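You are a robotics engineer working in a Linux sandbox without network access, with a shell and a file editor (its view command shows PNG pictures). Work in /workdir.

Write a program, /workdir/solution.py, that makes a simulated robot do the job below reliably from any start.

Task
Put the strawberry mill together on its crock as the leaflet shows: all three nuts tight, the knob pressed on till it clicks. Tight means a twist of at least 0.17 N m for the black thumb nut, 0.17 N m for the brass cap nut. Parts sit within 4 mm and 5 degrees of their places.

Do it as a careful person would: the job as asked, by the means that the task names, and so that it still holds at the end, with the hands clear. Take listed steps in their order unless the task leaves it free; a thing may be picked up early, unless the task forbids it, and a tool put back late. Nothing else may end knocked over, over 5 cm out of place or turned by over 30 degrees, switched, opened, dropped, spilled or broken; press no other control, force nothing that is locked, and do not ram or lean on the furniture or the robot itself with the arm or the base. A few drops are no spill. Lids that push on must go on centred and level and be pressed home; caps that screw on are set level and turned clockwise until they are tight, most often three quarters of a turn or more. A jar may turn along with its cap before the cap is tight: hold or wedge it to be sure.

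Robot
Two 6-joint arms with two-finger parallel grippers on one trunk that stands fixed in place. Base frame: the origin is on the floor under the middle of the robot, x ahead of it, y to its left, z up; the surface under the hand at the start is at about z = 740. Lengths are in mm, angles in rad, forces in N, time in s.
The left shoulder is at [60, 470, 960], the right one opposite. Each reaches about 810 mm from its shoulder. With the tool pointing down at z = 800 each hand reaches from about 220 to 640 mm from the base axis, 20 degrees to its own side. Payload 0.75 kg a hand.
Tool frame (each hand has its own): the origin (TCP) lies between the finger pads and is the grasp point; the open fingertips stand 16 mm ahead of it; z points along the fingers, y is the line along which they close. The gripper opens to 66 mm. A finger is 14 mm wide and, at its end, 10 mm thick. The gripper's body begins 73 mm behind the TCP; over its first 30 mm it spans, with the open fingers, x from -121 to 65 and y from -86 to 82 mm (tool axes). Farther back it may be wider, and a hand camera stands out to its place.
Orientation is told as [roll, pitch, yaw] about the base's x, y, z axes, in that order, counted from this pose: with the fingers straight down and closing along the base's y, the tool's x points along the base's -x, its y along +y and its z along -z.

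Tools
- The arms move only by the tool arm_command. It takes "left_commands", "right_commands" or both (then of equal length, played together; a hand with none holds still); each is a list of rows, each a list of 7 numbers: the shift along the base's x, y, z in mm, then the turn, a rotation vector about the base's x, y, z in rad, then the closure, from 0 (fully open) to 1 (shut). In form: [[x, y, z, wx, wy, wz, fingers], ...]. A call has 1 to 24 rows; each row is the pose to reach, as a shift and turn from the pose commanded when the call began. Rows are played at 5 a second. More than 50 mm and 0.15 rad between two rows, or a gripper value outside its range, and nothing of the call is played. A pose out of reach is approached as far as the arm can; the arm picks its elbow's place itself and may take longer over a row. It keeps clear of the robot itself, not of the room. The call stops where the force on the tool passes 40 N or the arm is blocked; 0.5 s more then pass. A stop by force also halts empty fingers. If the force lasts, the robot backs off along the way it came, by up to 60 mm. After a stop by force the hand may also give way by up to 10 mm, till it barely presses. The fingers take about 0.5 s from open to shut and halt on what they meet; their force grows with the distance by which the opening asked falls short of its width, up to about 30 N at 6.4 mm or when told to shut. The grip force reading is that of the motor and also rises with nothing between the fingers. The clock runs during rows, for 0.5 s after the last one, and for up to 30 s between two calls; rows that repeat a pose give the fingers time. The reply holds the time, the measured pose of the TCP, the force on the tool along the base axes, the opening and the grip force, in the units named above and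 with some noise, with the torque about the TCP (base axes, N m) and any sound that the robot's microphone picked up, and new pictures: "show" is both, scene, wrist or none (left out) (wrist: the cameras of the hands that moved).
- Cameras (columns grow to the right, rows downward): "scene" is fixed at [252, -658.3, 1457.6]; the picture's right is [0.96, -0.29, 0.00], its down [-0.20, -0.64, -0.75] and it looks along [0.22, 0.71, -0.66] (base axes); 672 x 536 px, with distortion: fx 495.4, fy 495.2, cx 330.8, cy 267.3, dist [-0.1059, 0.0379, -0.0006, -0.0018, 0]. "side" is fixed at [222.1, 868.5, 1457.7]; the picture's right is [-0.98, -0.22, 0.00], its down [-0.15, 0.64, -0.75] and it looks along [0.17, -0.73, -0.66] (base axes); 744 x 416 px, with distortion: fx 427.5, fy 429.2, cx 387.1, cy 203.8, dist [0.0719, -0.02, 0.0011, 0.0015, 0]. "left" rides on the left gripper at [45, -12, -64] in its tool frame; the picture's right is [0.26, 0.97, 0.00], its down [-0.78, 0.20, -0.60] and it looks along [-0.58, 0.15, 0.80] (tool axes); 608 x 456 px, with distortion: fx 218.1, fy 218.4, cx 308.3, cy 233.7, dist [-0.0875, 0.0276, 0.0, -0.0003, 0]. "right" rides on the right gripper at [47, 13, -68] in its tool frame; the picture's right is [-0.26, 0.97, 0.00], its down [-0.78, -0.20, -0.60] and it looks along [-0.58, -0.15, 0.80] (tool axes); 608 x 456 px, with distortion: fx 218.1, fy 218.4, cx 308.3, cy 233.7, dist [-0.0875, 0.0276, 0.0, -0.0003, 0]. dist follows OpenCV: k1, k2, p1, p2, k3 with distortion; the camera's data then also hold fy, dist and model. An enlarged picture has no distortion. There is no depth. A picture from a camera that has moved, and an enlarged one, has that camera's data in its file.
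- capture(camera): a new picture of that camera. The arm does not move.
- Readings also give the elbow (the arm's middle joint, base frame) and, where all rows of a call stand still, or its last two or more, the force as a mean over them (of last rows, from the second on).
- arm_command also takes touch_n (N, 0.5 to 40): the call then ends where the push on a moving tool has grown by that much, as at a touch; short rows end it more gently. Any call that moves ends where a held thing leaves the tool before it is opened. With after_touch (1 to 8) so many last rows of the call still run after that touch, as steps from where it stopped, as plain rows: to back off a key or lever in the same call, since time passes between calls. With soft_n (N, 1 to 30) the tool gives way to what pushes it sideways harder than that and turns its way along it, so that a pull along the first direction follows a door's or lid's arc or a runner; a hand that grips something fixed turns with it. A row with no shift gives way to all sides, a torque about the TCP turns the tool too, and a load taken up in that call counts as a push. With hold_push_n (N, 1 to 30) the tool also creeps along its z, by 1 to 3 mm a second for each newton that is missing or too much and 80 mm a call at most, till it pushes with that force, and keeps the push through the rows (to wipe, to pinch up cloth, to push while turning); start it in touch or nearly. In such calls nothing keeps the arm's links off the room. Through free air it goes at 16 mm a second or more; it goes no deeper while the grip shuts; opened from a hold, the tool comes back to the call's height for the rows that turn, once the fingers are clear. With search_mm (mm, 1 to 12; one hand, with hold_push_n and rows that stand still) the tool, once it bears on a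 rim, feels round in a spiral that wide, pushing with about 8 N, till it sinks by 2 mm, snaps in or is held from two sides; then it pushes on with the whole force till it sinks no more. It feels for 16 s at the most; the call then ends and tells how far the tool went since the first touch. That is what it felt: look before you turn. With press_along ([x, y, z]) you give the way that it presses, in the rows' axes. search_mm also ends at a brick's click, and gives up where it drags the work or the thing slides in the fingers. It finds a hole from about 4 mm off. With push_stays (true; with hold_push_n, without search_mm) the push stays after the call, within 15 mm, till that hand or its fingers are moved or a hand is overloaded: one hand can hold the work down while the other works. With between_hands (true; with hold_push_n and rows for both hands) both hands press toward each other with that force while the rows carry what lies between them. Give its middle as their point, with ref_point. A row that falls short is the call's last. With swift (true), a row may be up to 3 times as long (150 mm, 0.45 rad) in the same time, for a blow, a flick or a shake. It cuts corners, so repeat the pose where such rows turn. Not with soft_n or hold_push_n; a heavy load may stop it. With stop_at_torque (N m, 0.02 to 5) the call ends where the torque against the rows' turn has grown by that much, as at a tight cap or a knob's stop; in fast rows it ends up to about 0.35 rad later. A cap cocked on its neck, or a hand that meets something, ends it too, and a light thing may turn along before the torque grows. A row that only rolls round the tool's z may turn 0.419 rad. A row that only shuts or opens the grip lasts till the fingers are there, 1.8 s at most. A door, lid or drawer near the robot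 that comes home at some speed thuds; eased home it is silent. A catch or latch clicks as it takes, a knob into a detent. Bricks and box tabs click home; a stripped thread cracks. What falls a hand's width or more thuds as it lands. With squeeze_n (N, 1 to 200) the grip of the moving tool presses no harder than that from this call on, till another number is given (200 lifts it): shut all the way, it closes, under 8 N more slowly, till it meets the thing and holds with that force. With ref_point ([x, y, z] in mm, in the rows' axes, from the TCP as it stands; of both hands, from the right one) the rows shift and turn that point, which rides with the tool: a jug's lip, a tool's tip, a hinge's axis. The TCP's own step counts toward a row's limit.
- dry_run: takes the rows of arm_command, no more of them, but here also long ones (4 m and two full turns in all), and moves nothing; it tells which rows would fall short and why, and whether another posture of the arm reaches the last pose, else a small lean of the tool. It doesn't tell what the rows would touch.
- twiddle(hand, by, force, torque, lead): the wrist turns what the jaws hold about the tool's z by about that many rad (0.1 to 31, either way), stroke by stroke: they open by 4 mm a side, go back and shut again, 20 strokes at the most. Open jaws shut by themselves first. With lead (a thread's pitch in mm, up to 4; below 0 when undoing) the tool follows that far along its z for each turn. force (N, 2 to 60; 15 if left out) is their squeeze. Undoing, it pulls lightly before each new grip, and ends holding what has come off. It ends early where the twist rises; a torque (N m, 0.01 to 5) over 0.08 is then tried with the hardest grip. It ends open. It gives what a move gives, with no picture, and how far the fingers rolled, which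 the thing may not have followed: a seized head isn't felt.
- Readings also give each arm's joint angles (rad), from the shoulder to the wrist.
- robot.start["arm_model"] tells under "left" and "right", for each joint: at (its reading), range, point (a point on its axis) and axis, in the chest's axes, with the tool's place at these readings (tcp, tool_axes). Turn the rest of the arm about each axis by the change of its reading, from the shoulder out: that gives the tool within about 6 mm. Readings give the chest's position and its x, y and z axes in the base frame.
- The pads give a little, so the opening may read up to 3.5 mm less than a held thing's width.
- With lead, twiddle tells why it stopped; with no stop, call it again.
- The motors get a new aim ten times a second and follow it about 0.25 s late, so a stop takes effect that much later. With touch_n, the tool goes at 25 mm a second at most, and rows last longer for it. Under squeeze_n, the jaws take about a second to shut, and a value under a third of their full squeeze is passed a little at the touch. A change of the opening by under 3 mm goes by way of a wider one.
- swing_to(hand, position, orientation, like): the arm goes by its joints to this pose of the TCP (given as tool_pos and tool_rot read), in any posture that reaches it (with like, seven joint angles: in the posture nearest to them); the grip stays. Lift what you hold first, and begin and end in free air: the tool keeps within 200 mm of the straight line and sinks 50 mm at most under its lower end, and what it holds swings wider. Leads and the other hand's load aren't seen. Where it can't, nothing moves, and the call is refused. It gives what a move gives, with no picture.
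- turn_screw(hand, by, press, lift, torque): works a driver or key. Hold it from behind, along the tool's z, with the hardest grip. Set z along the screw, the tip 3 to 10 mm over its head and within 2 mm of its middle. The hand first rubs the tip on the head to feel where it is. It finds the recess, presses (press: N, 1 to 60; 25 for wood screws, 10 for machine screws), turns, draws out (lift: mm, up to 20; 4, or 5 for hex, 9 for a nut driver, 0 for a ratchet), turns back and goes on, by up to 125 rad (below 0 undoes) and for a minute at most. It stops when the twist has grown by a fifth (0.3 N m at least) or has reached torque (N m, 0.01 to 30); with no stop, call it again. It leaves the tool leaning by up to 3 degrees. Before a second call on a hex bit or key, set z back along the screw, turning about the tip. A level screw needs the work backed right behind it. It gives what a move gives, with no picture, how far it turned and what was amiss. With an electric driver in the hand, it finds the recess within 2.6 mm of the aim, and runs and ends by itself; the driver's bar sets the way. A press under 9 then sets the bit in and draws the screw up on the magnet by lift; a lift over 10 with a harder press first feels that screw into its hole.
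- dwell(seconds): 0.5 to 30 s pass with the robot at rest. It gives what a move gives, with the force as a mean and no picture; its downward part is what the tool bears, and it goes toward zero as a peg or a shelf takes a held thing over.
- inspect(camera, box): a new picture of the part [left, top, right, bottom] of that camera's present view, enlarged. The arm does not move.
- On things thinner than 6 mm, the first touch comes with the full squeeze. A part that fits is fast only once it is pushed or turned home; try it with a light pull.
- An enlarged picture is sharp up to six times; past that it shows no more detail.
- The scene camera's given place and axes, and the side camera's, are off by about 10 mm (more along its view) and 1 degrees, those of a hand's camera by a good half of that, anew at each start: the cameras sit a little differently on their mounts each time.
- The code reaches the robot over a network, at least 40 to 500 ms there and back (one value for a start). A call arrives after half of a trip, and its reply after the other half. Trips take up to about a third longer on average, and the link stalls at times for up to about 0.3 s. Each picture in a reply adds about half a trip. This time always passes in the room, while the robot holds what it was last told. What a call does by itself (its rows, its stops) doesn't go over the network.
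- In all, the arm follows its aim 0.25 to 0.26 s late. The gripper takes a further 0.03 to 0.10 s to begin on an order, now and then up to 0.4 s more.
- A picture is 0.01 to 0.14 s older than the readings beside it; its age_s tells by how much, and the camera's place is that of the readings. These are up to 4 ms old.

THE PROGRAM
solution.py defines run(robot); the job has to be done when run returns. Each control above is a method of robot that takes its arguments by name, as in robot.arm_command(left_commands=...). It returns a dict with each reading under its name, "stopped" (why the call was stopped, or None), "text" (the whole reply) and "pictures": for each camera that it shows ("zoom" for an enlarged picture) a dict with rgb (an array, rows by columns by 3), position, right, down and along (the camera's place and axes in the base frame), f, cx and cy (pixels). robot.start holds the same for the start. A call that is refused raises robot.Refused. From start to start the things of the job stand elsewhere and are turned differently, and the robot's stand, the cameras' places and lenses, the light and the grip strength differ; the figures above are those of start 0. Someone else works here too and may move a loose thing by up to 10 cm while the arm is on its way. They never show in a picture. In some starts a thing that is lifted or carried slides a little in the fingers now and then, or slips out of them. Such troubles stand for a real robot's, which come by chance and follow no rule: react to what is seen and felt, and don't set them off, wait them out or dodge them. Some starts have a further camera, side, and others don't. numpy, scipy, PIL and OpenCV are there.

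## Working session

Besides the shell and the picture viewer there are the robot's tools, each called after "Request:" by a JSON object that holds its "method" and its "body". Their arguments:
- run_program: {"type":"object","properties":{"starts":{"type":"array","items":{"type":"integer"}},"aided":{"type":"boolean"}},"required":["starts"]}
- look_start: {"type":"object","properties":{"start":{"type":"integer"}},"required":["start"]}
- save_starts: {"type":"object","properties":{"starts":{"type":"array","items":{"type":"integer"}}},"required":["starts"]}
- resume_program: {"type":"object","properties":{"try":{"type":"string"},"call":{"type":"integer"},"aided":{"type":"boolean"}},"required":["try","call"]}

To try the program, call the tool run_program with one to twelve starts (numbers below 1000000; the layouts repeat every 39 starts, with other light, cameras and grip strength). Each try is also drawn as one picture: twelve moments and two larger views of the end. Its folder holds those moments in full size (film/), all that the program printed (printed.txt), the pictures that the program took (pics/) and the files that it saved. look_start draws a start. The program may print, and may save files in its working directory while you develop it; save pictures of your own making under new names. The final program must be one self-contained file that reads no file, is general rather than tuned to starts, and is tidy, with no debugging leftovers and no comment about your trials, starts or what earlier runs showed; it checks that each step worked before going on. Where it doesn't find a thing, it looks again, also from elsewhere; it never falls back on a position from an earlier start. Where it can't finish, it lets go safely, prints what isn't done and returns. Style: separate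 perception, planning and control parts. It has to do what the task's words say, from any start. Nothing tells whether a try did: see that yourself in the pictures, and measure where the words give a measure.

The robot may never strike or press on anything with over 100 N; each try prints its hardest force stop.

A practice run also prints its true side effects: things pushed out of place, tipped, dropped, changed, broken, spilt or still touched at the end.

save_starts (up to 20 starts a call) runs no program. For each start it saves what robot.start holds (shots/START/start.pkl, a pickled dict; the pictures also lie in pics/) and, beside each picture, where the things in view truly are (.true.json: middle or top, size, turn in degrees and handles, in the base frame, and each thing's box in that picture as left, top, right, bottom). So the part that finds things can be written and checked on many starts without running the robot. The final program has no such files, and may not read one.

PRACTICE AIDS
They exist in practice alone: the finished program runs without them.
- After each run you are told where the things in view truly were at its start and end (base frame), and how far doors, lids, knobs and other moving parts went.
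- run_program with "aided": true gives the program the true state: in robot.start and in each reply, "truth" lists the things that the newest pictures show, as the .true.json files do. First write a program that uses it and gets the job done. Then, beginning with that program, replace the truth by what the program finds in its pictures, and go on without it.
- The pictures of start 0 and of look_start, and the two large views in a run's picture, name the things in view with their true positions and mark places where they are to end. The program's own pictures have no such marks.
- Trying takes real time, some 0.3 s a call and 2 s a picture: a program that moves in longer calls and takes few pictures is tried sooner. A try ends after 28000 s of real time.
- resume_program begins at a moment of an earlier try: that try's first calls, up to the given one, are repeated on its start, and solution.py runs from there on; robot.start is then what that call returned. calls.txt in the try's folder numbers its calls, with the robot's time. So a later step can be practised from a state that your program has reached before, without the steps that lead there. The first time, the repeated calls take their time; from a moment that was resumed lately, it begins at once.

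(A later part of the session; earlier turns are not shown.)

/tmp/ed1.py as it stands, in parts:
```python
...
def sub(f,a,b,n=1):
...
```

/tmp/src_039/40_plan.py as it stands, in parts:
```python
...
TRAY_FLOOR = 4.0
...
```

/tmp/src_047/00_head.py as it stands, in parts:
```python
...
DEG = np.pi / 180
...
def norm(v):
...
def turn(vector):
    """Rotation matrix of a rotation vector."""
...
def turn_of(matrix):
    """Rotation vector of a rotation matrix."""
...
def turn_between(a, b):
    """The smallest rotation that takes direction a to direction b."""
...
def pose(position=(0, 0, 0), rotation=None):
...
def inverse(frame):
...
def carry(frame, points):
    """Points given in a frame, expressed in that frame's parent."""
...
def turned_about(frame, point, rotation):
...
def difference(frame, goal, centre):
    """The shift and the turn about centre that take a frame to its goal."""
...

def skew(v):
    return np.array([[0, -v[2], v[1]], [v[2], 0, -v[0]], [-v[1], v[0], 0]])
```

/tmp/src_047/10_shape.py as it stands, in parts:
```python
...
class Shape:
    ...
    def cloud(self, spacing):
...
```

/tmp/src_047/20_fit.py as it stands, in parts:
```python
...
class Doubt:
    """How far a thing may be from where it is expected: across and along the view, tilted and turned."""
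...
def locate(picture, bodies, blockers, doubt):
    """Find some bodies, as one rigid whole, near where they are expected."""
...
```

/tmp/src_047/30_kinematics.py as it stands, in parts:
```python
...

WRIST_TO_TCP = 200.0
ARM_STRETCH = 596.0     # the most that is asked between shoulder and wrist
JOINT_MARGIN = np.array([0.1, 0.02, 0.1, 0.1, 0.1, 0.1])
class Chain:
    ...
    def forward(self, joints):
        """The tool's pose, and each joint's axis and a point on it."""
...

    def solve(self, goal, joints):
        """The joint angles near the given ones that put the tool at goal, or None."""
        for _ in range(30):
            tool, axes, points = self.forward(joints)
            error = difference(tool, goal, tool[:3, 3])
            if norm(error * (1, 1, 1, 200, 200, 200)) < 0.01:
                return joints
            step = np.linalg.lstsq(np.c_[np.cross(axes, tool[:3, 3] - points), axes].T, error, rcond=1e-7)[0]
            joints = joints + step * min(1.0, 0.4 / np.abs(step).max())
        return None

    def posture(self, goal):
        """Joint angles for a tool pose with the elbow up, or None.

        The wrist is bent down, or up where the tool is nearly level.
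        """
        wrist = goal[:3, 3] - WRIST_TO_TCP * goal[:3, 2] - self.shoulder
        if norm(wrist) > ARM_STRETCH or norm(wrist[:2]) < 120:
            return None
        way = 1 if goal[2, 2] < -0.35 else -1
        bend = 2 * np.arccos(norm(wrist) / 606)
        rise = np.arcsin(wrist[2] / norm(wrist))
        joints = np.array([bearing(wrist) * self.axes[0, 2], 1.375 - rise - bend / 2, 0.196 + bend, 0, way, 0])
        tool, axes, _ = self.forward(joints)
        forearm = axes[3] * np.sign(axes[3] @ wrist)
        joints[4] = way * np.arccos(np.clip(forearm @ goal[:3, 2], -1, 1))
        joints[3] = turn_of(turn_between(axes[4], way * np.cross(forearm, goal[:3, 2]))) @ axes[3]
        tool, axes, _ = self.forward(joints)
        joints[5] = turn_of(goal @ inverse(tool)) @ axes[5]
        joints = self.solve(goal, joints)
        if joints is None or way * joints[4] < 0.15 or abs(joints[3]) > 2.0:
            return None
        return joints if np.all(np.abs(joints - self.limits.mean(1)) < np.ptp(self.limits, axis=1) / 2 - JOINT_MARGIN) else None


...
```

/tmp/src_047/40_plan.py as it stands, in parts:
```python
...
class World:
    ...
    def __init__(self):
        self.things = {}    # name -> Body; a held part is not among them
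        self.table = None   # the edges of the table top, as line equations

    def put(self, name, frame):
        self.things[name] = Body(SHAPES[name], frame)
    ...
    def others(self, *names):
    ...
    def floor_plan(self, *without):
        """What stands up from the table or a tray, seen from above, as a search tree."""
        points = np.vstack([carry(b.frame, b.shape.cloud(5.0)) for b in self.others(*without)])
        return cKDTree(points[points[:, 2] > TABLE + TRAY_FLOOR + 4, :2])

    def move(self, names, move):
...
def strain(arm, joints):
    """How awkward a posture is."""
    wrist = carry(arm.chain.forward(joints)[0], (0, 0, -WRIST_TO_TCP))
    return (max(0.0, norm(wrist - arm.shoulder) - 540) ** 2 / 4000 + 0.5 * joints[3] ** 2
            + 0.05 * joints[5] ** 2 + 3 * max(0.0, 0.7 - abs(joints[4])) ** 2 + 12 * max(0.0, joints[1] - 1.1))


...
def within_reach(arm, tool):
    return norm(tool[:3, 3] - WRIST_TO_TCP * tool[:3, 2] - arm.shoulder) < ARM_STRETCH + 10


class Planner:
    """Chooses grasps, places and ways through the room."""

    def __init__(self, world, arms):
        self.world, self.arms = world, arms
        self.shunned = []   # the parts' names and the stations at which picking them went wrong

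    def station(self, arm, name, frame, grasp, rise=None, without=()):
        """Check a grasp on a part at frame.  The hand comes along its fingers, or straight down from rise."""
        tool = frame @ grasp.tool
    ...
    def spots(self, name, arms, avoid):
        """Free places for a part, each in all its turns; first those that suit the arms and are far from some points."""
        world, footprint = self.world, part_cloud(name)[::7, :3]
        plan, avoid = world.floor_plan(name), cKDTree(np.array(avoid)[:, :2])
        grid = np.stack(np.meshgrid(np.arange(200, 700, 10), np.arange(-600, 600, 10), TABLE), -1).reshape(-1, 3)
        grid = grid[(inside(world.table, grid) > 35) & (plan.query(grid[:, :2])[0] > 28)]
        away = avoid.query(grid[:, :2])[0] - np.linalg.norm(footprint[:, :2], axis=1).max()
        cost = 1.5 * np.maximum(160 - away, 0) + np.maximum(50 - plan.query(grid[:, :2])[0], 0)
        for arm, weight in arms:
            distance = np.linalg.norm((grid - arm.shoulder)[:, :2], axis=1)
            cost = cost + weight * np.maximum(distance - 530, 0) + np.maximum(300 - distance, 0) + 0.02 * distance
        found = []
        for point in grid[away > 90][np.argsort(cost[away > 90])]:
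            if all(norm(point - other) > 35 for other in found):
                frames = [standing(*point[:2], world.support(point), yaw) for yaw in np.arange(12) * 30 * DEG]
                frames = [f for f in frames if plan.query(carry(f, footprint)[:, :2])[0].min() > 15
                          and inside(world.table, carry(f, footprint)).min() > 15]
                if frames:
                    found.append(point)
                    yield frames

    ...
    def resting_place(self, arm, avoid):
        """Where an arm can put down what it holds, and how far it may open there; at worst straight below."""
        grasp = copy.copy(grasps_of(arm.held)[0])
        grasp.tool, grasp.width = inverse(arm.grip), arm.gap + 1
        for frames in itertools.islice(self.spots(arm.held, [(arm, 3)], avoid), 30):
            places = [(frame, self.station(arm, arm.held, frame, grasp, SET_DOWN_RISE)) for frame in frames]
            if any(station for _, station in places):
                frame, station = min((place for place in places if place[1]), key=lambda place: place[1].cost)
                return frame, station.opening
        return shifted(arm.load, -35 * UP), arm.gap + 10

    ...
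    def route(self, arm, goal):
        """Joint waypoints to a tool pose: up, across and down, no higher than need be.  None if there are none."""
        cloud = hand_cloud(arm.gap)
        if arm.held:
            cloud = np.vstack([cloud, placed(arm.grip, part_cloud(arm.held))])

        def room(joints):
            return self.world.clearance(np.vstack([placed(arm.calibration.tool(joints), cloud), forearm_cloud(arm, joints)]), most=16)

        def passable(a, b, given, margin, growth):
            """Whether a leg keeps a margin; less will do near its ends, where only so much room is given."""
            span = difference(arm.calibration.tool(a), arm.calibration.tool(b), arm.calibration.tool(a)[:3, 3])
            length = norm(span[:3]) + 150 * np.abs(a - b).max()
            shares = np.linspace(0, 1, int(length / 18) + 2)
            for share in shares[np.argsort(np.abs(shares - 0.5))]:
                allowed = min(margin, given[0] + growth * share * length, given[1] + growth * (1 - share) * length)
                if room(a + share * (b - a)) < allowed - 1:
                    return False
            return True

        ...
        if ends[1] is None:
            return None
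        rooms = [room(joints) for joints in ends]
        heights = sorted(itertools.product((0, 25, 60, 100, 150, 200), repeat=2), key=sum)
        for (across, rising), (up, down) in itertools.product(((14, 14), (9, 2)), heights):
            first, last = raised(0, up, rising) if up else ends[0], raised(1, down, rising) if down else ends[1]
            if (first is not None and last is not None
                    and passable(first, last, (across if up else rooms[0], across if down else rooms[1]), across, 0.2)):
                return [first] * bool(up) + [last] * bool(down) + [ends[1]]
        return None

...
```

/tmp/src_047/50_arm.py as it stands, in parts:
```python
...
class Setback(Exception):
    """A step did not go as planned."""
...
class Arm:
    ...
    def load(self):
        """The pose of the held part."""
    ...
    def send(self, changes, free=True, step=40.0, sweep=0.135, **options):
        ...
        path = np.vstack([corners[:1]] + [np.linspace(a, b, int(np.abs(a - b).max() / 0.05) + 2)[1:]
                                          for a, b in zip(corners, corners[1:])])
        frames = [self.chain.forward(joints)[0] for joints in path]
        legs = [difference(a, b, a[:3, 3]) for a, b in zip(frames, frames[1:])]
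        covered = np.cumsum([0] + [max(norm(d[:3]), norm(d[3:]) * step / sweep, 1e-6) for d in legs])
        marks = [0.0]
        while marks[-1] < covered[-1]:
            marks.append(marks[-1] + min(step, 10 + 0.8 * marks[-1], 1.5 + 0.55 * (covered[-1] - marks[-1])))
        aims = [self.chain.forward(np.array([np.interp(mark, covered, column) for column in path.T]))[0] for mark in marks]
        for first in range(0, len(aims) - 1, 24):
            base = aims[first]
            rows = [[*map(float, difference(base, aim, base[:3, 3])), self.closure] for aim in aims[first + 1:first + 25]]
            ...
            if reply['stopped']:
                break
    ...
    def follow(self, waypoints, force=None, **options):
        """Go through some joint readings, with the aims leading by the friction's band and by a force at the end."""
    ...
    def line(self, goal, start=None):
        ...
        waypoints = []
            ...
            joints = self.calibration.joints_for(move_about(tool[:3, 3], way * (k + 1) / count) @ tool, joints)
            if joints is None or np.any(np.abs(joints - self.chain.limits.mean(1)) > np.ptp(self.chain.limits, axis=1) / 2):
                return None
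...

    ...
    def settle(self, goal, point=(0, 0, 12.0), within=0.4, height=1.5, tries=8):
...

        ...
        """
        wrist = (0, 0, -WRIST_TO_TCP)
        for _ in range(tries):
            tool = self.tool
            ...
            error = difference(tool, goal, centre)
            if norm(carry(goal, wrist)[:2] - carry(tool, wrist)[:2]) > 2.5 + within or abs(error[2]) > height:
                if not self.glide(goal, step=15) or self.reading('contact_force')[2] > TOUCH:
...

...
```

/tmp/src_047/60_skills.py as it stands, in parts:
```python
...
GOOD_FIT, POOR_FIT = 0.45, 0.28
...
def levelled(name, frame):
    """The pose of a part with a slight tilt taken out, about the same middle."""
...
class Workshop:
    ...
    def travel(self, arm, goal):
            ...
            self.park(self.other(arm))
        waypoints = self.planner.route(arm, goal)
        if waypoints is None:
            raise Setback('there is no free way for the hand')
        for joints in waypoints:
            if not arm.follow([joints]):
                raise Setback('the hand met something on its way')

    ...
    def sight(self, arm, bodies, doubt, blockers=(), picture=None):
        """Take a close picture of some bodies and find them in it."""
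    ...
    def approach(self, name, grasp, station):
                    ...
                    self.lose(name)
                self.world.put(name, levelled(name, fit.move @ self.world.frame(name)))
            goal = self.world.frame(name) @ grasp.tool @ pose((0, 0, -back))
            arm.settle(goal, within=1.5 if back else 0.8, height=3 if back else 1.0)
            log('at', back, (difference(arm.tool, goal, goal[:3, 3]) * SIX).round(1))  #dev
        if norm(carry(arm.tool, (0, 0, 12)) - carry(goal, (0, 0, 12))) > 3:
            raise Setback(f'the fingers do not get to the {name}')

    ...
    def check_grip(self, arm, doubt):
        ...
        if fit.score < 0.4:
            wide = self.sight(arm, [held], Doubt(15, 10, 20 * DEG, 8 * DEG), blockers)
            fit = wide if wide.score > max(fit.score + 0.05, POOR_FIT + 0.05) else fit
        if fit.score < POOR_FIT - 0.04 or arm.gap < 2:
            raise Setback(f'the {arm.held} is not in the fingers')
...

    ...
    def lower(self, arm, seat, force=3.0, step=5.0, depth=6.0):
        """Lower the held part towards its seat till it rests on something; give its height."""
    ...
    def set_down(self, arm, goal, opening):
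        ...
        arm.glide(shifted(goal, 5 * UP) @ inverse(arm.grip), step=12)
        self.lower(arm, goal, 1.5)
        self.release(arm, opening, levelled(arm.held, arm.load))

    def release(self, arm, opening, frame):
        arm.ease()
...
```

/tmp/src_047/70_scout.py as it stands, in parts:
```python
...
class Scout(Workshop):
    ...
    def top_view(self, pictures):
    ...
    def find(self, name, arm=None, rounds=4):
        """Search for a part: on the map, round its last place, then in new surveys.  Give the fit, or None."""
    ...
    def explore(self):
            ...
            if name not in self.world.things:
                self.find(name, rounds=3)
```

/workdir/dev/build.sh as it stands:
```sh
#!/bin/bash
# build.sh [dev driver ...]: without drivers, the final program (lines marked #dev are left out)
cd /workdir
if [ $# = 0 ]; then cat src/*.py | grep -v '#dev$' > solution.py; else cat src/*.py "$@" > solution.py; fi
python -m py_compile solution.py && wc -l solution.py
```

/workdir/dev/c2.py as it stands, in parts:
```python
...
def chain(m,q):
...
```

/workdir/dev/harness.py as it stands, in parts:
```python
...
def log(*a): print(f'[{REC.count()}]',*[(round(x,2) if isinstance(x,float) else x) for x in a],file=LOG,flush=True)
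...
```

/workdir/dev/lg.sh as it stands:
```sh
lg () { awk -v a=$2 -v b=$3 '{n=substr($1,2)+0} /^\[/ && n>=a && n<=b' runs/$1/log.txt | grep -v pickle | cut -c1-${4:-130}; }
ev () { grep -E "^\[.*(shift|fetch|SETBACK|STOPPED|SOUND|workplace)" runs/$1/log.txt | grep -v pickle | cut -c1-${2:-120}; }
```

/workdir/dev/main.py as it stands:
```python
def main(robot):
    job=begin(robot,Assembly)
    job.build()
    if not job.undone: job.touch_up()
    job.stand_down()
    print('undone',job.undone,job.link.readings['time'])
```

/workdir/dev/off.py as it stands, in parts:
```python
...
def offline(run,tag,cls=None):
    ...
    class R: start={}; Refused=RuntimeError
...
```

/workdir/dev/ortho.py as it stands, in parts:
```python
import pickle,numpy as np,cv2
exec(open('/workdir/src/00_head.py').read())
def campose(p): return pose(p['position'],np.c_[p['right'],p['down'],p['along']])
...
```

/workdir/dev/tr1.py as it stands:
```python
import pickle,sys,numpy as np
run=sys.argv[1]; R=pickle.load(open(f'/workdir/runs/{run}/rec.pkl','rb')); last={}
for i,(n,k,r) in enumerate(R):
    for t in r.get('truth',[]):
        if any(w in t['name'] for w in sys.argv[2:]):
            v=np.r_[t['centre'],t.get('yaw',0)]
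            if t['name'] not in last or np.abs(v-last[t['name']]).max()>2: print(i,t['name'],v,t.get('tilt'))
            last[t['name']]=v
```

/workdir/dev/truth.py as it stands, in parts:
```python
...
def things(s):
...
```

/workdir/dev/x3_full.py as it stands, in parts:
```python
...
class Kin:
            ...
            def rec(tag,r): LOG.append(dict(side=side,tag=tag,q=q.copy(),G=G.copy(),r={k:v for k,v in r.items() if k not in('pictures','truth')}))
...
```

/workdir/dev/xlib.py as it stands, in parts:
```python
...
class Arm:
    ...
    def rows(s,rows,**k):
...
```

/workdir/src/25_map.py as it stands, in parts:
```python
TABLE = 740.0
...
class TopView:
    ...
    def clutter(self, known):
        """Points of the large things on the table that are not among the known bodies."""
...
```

```bash
cd /workdir; python dev/tr1.py 047_start41 paddle sieve | sed -n 8,30p; source dev/lg.sh; lg 047_start41 75 100 | grep -v down;  lg 047_start41 160 176; awk '$1>=164 && $1<=174' runs/047_start41/moves.txt | cut -c1-120; python dev/m.py 047_start41 160 204 5 0.55
```

```text
97 mill paddle [360. 483. 778. 120.] 7
172 sieve disc [363. 539. 779.  88.] 0
172 mill paddle [349. 465. 779. 126.] 19
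174 sieve disc [362. 539. 839.  88.] 0
174 mill paddle [356. 467. 777. 122.] 0
175 sieve disc [393. 224. 898.  44.] 0
176 sieve disc [395. 221. 875.  43.] 0
181 sieve disc [395. 221. 826.  43.] 0
186 sieve disc [394. 222. 820.  43.] 0
187 sieve disc [394. 223. 816.  43.] 0
188 sieve disc [394. 223. 813.  43.] 0
206 mill paddle [355. 467. 802. 122.] 0
208 mill paddle [355. 467. 827. 122.] 0
209 mill paddle [393. 227. 959.  85.] 1
210 mill paddle [395. 220. 901.  85.] 1
215 mill paddle [395. 221. 864.  84.] 1
219 mill paddle [394. 223. 859.  84.] 1
220 mill paddle [395. 223. 855.  84.] 1
221 mill paddle [394. 224. 851.  84.] 1
222 mill paddle [395. 223. 846.  84.] 1
223 mill paddle [395. 223. 842.  84.] 1
224 mill paddle [396. 223. 839.  84.] 1
237 mill paddle [394. 223. 839.  84.] 0
[77] locate crank 0.65 400 [ 3.6  7.5  2.7  8.4 17.2 60. ] 2.21
[77] world {'leaflet': [670.0, 190.0, 740.0], 'crock': [547.0, 151.0, 740.0], 'hopper': [538.0, 477.0, 745.0], 'bar': [440.0, -89.
[77] checkpoint map t 181.0 cpu 37 MB 274 23:36
[77] workplace [394. 220.] -65.9 2.1 now 24.12 0.01
[77] shift paddle left 0.12 [360. 480. 744.]
[81] locate paddle 0.55 400 [-0.3  0.1  0.   0.2  0.   0. ] 0.23
[83] at 14 [-0.4 -0.7 -1.6 -0.1 -0.6 -0.5]
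[84] locate paddle 0.51 400 [-0.   0.3 -0.2  0.2 -0.2 -0. ] 0.22
[86] at 0 [-0.8 -0.3  0.5 -0.1 -0.4  0.3]
[87] shut 11.1 12
[89] locate paddle 0.51 400 [-0.6  0.1  0.8 -0.  -0.3  0.7] 0.34
[89] grip 11.1 [-0.38  0.33 47.03] [-0.1 -0.4]
[92] locate paddle 0.51 400 [ 0.4  0.2 -0.1 -0.1  0.1 -0.2] 0.34
[92] grip 11.1 [-0.41  0.23 47.07] [0.  0.1]
[163] locate crock 0.57 280 [ 0.1 -0.  -0.3  0.  -0.1  0. ] 0.15
[163] locate hopper 0.59 400 [ 0.9 -1.  -0.1 -0.3  0.1  0. ] 0.27
[163] seated hopper 0.57 0.59 [ 1.47  0.26 -0.06] 0.36 0.01 [('hopper', [394.0, 223.0, 831.0], -64.0, 0, [800.0, 863.0])]
[163] checkpoint hop t 291.1 cpu 44 MB 274 23:37
[163] fetch sieve left 0.15 0.0 33 33
[167] locate sieve 0.64 400 [-0.3  0.1 -0.4  0.1 -0.2 -0. ] 0.16
[168] at 14 [-0.9 -1.1 -0.3  0.   0.1 -0.2]
[169] locate sieve 0.6 400 [-0.1  0.1 -0.1  0.   0.1  0. ] 0.15
[170] at 0 [ 0.4 -0.4  0.4  0.1 -0.1 -0.2]
[171] shut 10.8 11
[173] locate sieve 0.67 378 [ 0.2  0.1  0.1  0.2  0.1 -0. ] 0.18
[173] grip 10.8 [-0.35 -0.   20.52] [ 0.2 -0.4]
165 l F 1 want -818.0    2.2  421.1   -0.6 -339.1 -538.2 | miss    7.1   -1.1   -3.8    1.2   -2.0    1.0 | lead   -3.5 
166 l F 1 want   -7.1   68.2   22.5   -1.3  -83.9   -0.9 | miss   -2.7   -0.3    0.2    0.4   -3.2   -4.7 | lead   -2.3 
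168 l F 2 want    3.0   92.8   13.3   -1.9 -102.2    6.1 | miss   -3.6    0.4   -2.6    2.3    0.1   -2.6 | lead    0.9 
170 l F 1 want    2.7   44.5    3.6   -1.5  -44.8    1.2 | miss   -2.4    1.6   -0.9    2.5    2.2   -1.3 | lead    4.5 
172 l F 1 want    0.0  -76.7   -4.8   -0.1   81.5    0.1 | miss    2.7    0.3    1.3   -6.1   -0.8    2.2 | lead    0.3 
174 l F 1 want    0.0 -163.3  -42.3    1.3  205.6   -1.7 | miss    0.4   -2.0    2.4    0.6    1.4   -0.3 | lead   -0.4 
13 (750, 1670, 3)
```

```bash
cd /workdir; python - <<'E'
exec(open('/tmp/ed1.py').read())
P='src/40_plan.py'
sub(P,'''        self.table = None   # the edges of the table top, as line equations
''','''        self.table = None   # the edges of the table top, as line equations
        self.clutter = np.zeros((0, 2))     # points where nothing is to be put down
''')
sub(P,'''        """What stands up from the table or a tray, seen from above, as a search tree."""
        points = np.vstack([carry(b.frame, b.shape.cloud(5.0)) for b in self.others(*without)])
        return cKDTree(points[points[:, 2] > TABLE + TRAY_FLOOR + 4, :2])
''','''        """Everything but the trays' floors, seen from above, as a search tree."""
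        clouds = {name: carry(b.frame, b.shape.cloud(5.0)) for name, b in self.things.items() if name not in without}
        return cKDTree(np.vstack([points[points[:, 2] > TABLE + TRAY_FLOOR + 4] if 'tray' in name else points
                                  for name, points in clouds.items()])[:, :2])
''')
sub(P,'''        plan, avoid = world.floor_plan(name), cKDTree(np.array(avoid)[:, :2])
''','''        plan, avoid = cKDTree(np.vstack([world.floor_plan(name).data, world.clutter])), cKDTree(np.array(avoid)[:, :2])
''')
sub(P,'''            if any(station for _, station in places):
                frame, station = min((place for place in places if place[1]), key=lambda place: place[1].cost)
                return frame, station.opening
''','''            places = [(station.cost + norm(turn_of(station.tool @ inverse(arm.tool))), frame, station.opening)
                      for frame, station in places if station]
            if places:
                return min(places, key=lambda place: place[0])[1:]
''')
sub(P,'''        """Joint waypoints to a tool pose: up, across and down, no higher than need be.  None if there are none."""''',
'''        """The legs of a way to a tool pose: up, across and down, no higher than need be.  None if there is none."""''')
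sub(P,'''            span = difference(arm.calibration.tool(a), arm.calibration.tool(b), arm.calibration.tool(a)[:3, 3])
            length = norm(span[:3]) + 150 * np.abs(a - b).max()
            shares = np.linspace(0, 1, int(length / 18) + 2)
            for share in shares[np.argsort(np.abs(shares - 0.5))]:
                allowed = min(margin, given[0] + growth * share * length, given[1] + growth * (1 - share) * length)
                if room(a + share * (b - a)) < allowed - 1:
''','''            span = difference(arm.calibration.tool(a), arm.calibration.tool(b), arm.calibration.tool(a)[:3, 3])
            length = norm(span[:3]) + 150 * np.abs(a - b).max()
            shares, path = np.linspace(0, 1, int(length / 18) + 2), np.array([a, *leg(arm, a, b)])
            for share in shares[np.argsort(np.abs(shares - 0.5))]:
                allowed = min(margin, given[0] + growth * share * length, given[1] + growth * (1 - share) * length)
                if room(interpolated(share, np.linspace(0, 1, len(path)), path)) < allowed - 1:
''')
sub(P,'''                return [first] * bool(up) + [last] * bool(down) + [ends[1]]
''','''                corners = [ends[0]] + [first] * bool(up) + [last] * bool(down) + [ends[1]]
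                return [leg(arm, a, b) for a, b in zip(corners, corners[1:])]
''')
sub(P,'''class Planner:
''','''def leg(arm, start, end):
    """Joint waypoints from one posture to another.  As far as it can, the wrist keeps a held part level."""
    if not arm.held:
        return [end]
    plain = np.linspace(start, end, int(np.abs(end - start).max() / 0.15) + 2)
    tools = [arm.chain.forward(joints)[0] for joints in plain]
    ups = [tool[:3, :3] @ arm.grip[:3, 2] for tool in tools]
    fixes = [turn_of(turn_between(up, wanted)) for up, wanted in zip(ups, np.linspace(ups[0], ups[-1], len(ups)))]
    for share in (1, 0.8, 0.6, 0.4) if max(map(norm, fixes)) > 2 * DEG else ():
        path = [start]
        for tool, fix, step in zip(tools[1:], fixes[1:], np.diff(plain, axis=0)):
            joints = arm.chain.solve(turned_about(tool, carry(tool, WRIST), turn(share * fix)), path[-1] + step)
            if joints is None or joints[4] < 0.1 or not arm.chain.allows(joints) or np.abs(joints - path[-1]).max() > 0.6:
                break
            path.append(joints)
        else:
            return path[1:]
    return [end]


class Planner:
''')
sub(P,"wrist = carry(arm.chain.forward(joints)[0], (0, 0, -WRIST_TO_TCP))","wrist = carry(arm.chain.forward(joints)[0], WRIST)")
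sub(P,"return norm(tool[:3, 3] - WRIST_TO_TCP * tool[:3, 2] - arm.shoulder) < ARM_STRETCH + 10","return norm(carry(tool, WRIST) - arm.shoulder) < ARM_STRETCH + 10")
K='src/30_kinematics.py'
sub(K,"WRIST_TO_TCP = 200.0\n","WRIST = (0, 0, -200.0)  # in the tool's frame\n")
sub(K,"wrist = goal[:3, 3] - WRIST_TO_TCP * goal[:3, 2] - self.shoulder","wrist = carry(goal, WRIST) - self.shoulder")
sub(K,'''        return joints if np.all(np.abs(joints - self.limits.mean(1)) < np.ptp(self.limits, axis=1) / 2 - JOINT_MARGIN) else None
''','''        return joints if self.allows(joints, JOINT_MARGIN) else None
''')
sub(K,'''    def solve(self, goal, joints):''','''    def allows(self, joints, margin=0.0):
        return bool(np.all((joints > self.limits[:, 0] + margin) & (joints < self.limits[:, 1] - margin)))

    def solve(self, goal, joints):''')
A='src/50_arm.py'
sub(A,"if joints is None or np.any(np.abs(joints - self.chain.limits.mean(1)) > np.ptp(self.chain.limits, axis=1) / 2):","if joints is None or not self.chain.allows(joints):")
sub(A,"        wrist = (0, 0, -WRIST_TO_TCP)\n","")
sub(A,"norm(carry(goal, wrist)[:2] - carry(tool, wrist)[:2])","norm(carry(goal, WRIST)[:2] - carry(tool, WRIST)[:2])")
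sub(A,"aims = [self.chain.forward(np.array([np.interp(mark, covered, column) for column in path.T]))[0] for mark in marks]","aims = [self.chain.forward(interpolated(mark, covered, path))[0] for mark in marks]")
sub('src/00_head.py','''def skew(v):''','''def interpolated(at, marks, rows):
    return np.array([np.interp(at, marks, column) for column in rows.T])


def skew(v):''')
S='src/60_skills.py'
sub(S,'''        waypoints = self.planner.route(arm, goal)
        if waypoints is None:
            raise Setback('there is no free way for the hand')
        for joints in waypoints:
            if not arm.follow([joints]):
''','''        legs = self.planner.route(arm, goal)
        if legs is None:
            raise Setback('there is no free way for the hand')
        for waypoints in legs:
            if not arm.follow(waypoints):
''')
sub(S,'''            wide = self.sight(arm, [held], Doubt(15, 10, 20 * DEG, 8 * DEG), blockers)
            fit = wide if wide.score > max(fit.score + 0.05, POOR_FIT + 0.05) else fit
''','''            # A part that is held by a pin swivels on it more readily than it tips.
            swivel = Doubt(8, 5, 8 * DEG, 50 * DEG, carry(tool, (0, 0, 10)))
            wide = self.sight(arm, [held], swivel if arm.gap < 9 else Doubt(15, 10, 20 * DEG, 8 * DEG), blockers)
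            fit = wide if wide.score > max(fit.score + 0.05, POOR_FIT) else fit
''')
sub(S,'''        self.lower(arm, goal, 1.5)
        self.release(arm, opening, levelled(arm.held, arm.load))

''','''        self.land(arm, goal, opening)

    def land(self, arm, goal, opening):
        """Lower the held part, and let it go once something bears it."""
        if self.lower(arm, goal, 1.5, depth=12) < -12:
            self.world.clutter = np.vstack([self.world.clutter, goal[:2, 3]])
            raise Setback(f'there is nothing under the {arm.held}')
        self.release(arm, opening, levelled(arm.held, arm.load))

''')
sub(S,'''        self.lower(arm, goal, 1.5)
        self.release(arm, opening, levelled(name, arm.load))
''','''        self.land(arm, goal, opening)
''')
sub(S,'''                self.world.put(name, levelled(name, fit.move @ self.world.frame(name)))
            goal =''','''                self.world.put(name, levelled(name, fit.move @ self.world.frame(name)))
                if norm(carry(fit.move, part.middle) - part.middle) > 9:
                    self.latest = None
                    raise Setback(f'the {name} has been moved')
            goal =''')
sub('src/70_scout.py','''                self.find(name, rounds=3)
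''','''                self.find(name, rounds=3)
        self.world.clutter = self.top_view(self.pictures).clutter(self.world.others('left tray', 'right tray'))
''')
E
grep -n "WRIST_TO_TCP" src/*.py dev/*.py | cut -c1-100
cat > dev/ti2.py <<'E'
exec(open('/workdir/dev/off.py').read())
import re
for run in sorted(glob.glob('/workdir/runs/04[57]_*')):
    name=os.path.basename(run); R=pickle.load(open(run+'/rec.pkl','rb')); job=offline(name,'map'); txt=open(run+'/log.txt').read()
    ev=[(int(m[1]),m[2],m[3]) for m in re.finditer(r'^\[(\d+)\] locate (\w+) [\d.]+ \d+ \[([^\]]*)\].*\n(?:\[\d+\] locate.*\n)?\[\d+\] (?:grip|SETBACK)',txt,re.M)]
    out=[]
    for (a,n,_),(b,n2,d) in zip(ev,ev[1:]):
        if n2!=n or b-a>7: continue
        side=next((s for s in('left','right') for i in range(a,b) if s+'_commands' in R[i][1]),None)
        if not side: continue
        arm=job.arms[side=='right']
        Q=[np.array(R[i][2][side+'_joint angles'])[arm.chain.used] for i in range(a-1,b) if side+'_joint angles' in R[i][2]]
        T=arm.chain.forward(Q[0])[0]; u=T[2,:3]; arm.held=n; arm.grip=pose((0,0,0),T[:3,:3].T)
        tilt=lambda Q:max(np.arccos(min(1,arm.chain.forward(q)[0][2,:3]@u)) for p,r in zip(Q,Q[1:]) for q in np.linspace(p,r,12))
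        t0=time.time(); L=[Q[0]]+[q for p,r in zip(Q,Q[1:]) for q in leg(arm,p,r)]; t0=time.time()-t0
        if tilt(Q)>5*DEG: out.append('%s lean %2.0f tilt %2.0f -> %2.0f end %.3f minJ5 %.2f'%(n,np.arccos(-u[2])/DEG,tilt(Q)/DEG,tilt(L)/DEG,np.abs(L[-1]-Q[-1]).max(),min(q[4] for q in L)))
    if out: print(name,' | '.join(out))
E
python dev/ti2.py
```

```text
dev/k2.py:6:    wrist=goal[:3,3]-WRIST_TO_TCP*goal[:3,2]-c.shoulder
045_start22 hopper lean  6 tilt  6 ->  6 end 0.000 minJ5 1.24 | bar lean 24 tilt  9 ->  9 end 0.000 minJ5 1.21 | crank lean 28 tilt 13 ->  9 end 0.000 minJ5 0.84Traceback (most recent call last):
  File "/workdir/dev/ti2.py", line 16, in <module>
    if tilt(Q)>5*DEG: out.append('%s lean %2.0f tilt %2.0f -> %2.0f end %.3f minJ5 %.2f'%(n,np.arccos(-u[2])/DEG,tilt(Q)/DEG,tilt(L)/DEG,np.abs(L[-1]-Q[-1]).max(),min(q[4] for q in L)))
       ~~~~^^^
  File "/workdir/dev/ti2.py", line 14, in <lambda>
    tilt=lambda Q:max(np.arccos(min(1,arm.chain.forward(q)[0][2,:3]@u)) for p,r in zip(Q,Q[1:]) for q in np.linspace(p,r,12))
                  ~~~^^^^^^^^^^^^^^^^^^^^^^^^^^^^^^^^^^^^^^^^^^^^^^^^^^^^^^^^^^^^^^^^^^^^^^^^^^^^^^^^^^^^^^^^^^^^^^^^^^^^^^^^
ValueError: max() iterable argument is empty
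```

```bash
cd /workdir; sed -i 's/        T=arm.chain.forward(Q\[0\])/        if len(Q)<2: continue\n        T=arm.chain.forward(Q[0])/' dev/ti2.py; sed -i "s/out.append('%s lean %2.0f tilt %2.0f -> %2.0f end %.3f minJ5 %.2f'%(n,np.arccos(-u\[2\])\/DEG,tilt(Q)\/DEG,tilt(L)\/DEG,np.abs(L\[-1\]-Q\[-1\]).max(),min(q\[4\] for q in L)))/out.append('%s lean %2.0f tilt %2.0f->%2.0f (ends %.0f)'%(n,np.arccos(-u[2])\/DEG,tilt(Q)\/DEG,tilt(L)\/DEG,max(tilt([q,q]) for q in Q)\/DEG))/" dev/ti2.py; python dev/ti2.py
```

```text
045_start22 hopper lean  6 tilt  6-> 6 (ends 6) | bar lean 24 tilt  9-> 9 (ends 9) | crank lean 28 tilt 13-> 9 (ends 9)
045_start27 sieve lean 25 tilt 14-> 3 (ends 3) | paddle lean 24 tilt 14-> 3 (ends 3) | crank lean 42 tilt 20-> 5 (ends 5) | crank lean 25 tilt 10-> 4 (ends 4)
045_start39 nut lean 10 tilt  5-> 5 (ends 5) | crank lean  9 tilt  7-> 7 (ends 7)
045_start40 sieve lean 23 tilt 14-> 3 (ends 3) | nut lean 25 tilt 38->32 (ends 32) | crank lean  4 tilt 13->13 (ends 13) | crank lean  4 tilt 16->16 (ends 16) | cap lean 24 tilt 15-> 3 (ends 3)
045_start42 sieve lean 24 tilt 14-> 1 (ends 1) | crank lean  2 tilt 13->13 (ends 13) | cap lean 23 tilt 16-> 3 (ends 3)
045_start44 bar lean  4 tilt  7-> 7 (ends 7) | nut lean  4 tilt  7-> 7 (ends 7) | crank lean 14 tilt 16->16 (ends 16)
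045_start48 paddle lean 42 tilt 35->15 (ends 15) | cap lean 10 tilt  5-> 4 (ends 4)
045_start50 crank lean 45 tilt 12-> 3 (ends 3)
045_start51 sieve lean 24 tilt 10-> 3 (ends 3) | bar lean  2 tilt  5-> 5 (ends 5) | nut lean  2 tilt  6-> 6 (ends 6) | crank lean  4 tilt 18->18 (ends 18)
045_start54 paddle lean 22 tilt  7-> 5 (ends 5) | nut lean 24 tilt 15-> 2 (ends 2) | crank lean 11 tilt 18->18 (ends 18)
045_start60 cap lean 44 tilt 15-> 4 (ends 4)
045_start64 hopper lean 26 tilt  8-> 5 (ends 5) | sieve lean 24 tilt 10-> 6 (ends 6) | crank lean  7 tilt 18->18 (ends 18)
047_start41 crank lean 17 tilt 17->17 (ends 17)
047_start43 nut lean 11 tilt  8-> 3 (ends 3) | crank lean 34 tilt  6-> 2 (ends 2)
047_start45 hopper lean 36 tilt 15-> 6 (ends 6) | hopper lean 27 tilt 25->17 (ends 17) | sieve lean 10 tilt  6-> 5 (ends 5) | sieve lean 13 tilt  6-> 3 (ends 3) | crank lean 13 tilt 14-> 7 (ends 7) | knob lean 33 tilt 20-> 5 (ends 5)
047_start47 hopper lean 35 tilt  9-> 3 (ends 3) | crank lean  9 tilt  9-> 9 (ends 9)
047_start49 hopper lean 21 tilt  9-> 8 (ends 8)
047_start52 hopper lean  4 tilt  5-> 5 (ends 5) | bar lean  4 tilt  6-> 6 (ends 6) | crank lean 11 tilt  7-> 7 (ends 7) | crank lean  5 tilt  5-> 5 (ends 5)
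047_start55 hopper lean 33 tilt 11-> 3 (ends 3)
047_start56 bar lean 21 tilt  7-> 5 (ends 5) | crank lean 44 tilt 24-> 9 (ends 9) | cap lean 37 tilt 20-> 3 (ends 3)
047_start57 crank lean 18 tilt 19->19 (ends 19)
047_start58 nut lean 13 tilt  8-> 2 (ends 2) | nut lean 13 tilt  6-> 3 (ends 3)
047_start59 hopper lean 36 tilt  9-> 4 (ends 4) | crank lean 15 tilt 29->26 (ends 26) | knob lean 43 tilt 34-> 5 (ends 5)
047_start61 hopper lean  5 tilt  5-> 5 (ends 5) | bar lean  3 tilt  7-> 7 (ends 7) | bar lean 24 tilt  8-> 8 (ends 8) | crank lean 28 tilt 13->10 (ends 10)
```

```bash
cd /workdir; dev/build.sh dev/harness.py dev/main.py; python -m pyflakes solution.py 2>/dev/null | head
```

```text
3167 solution.py
```

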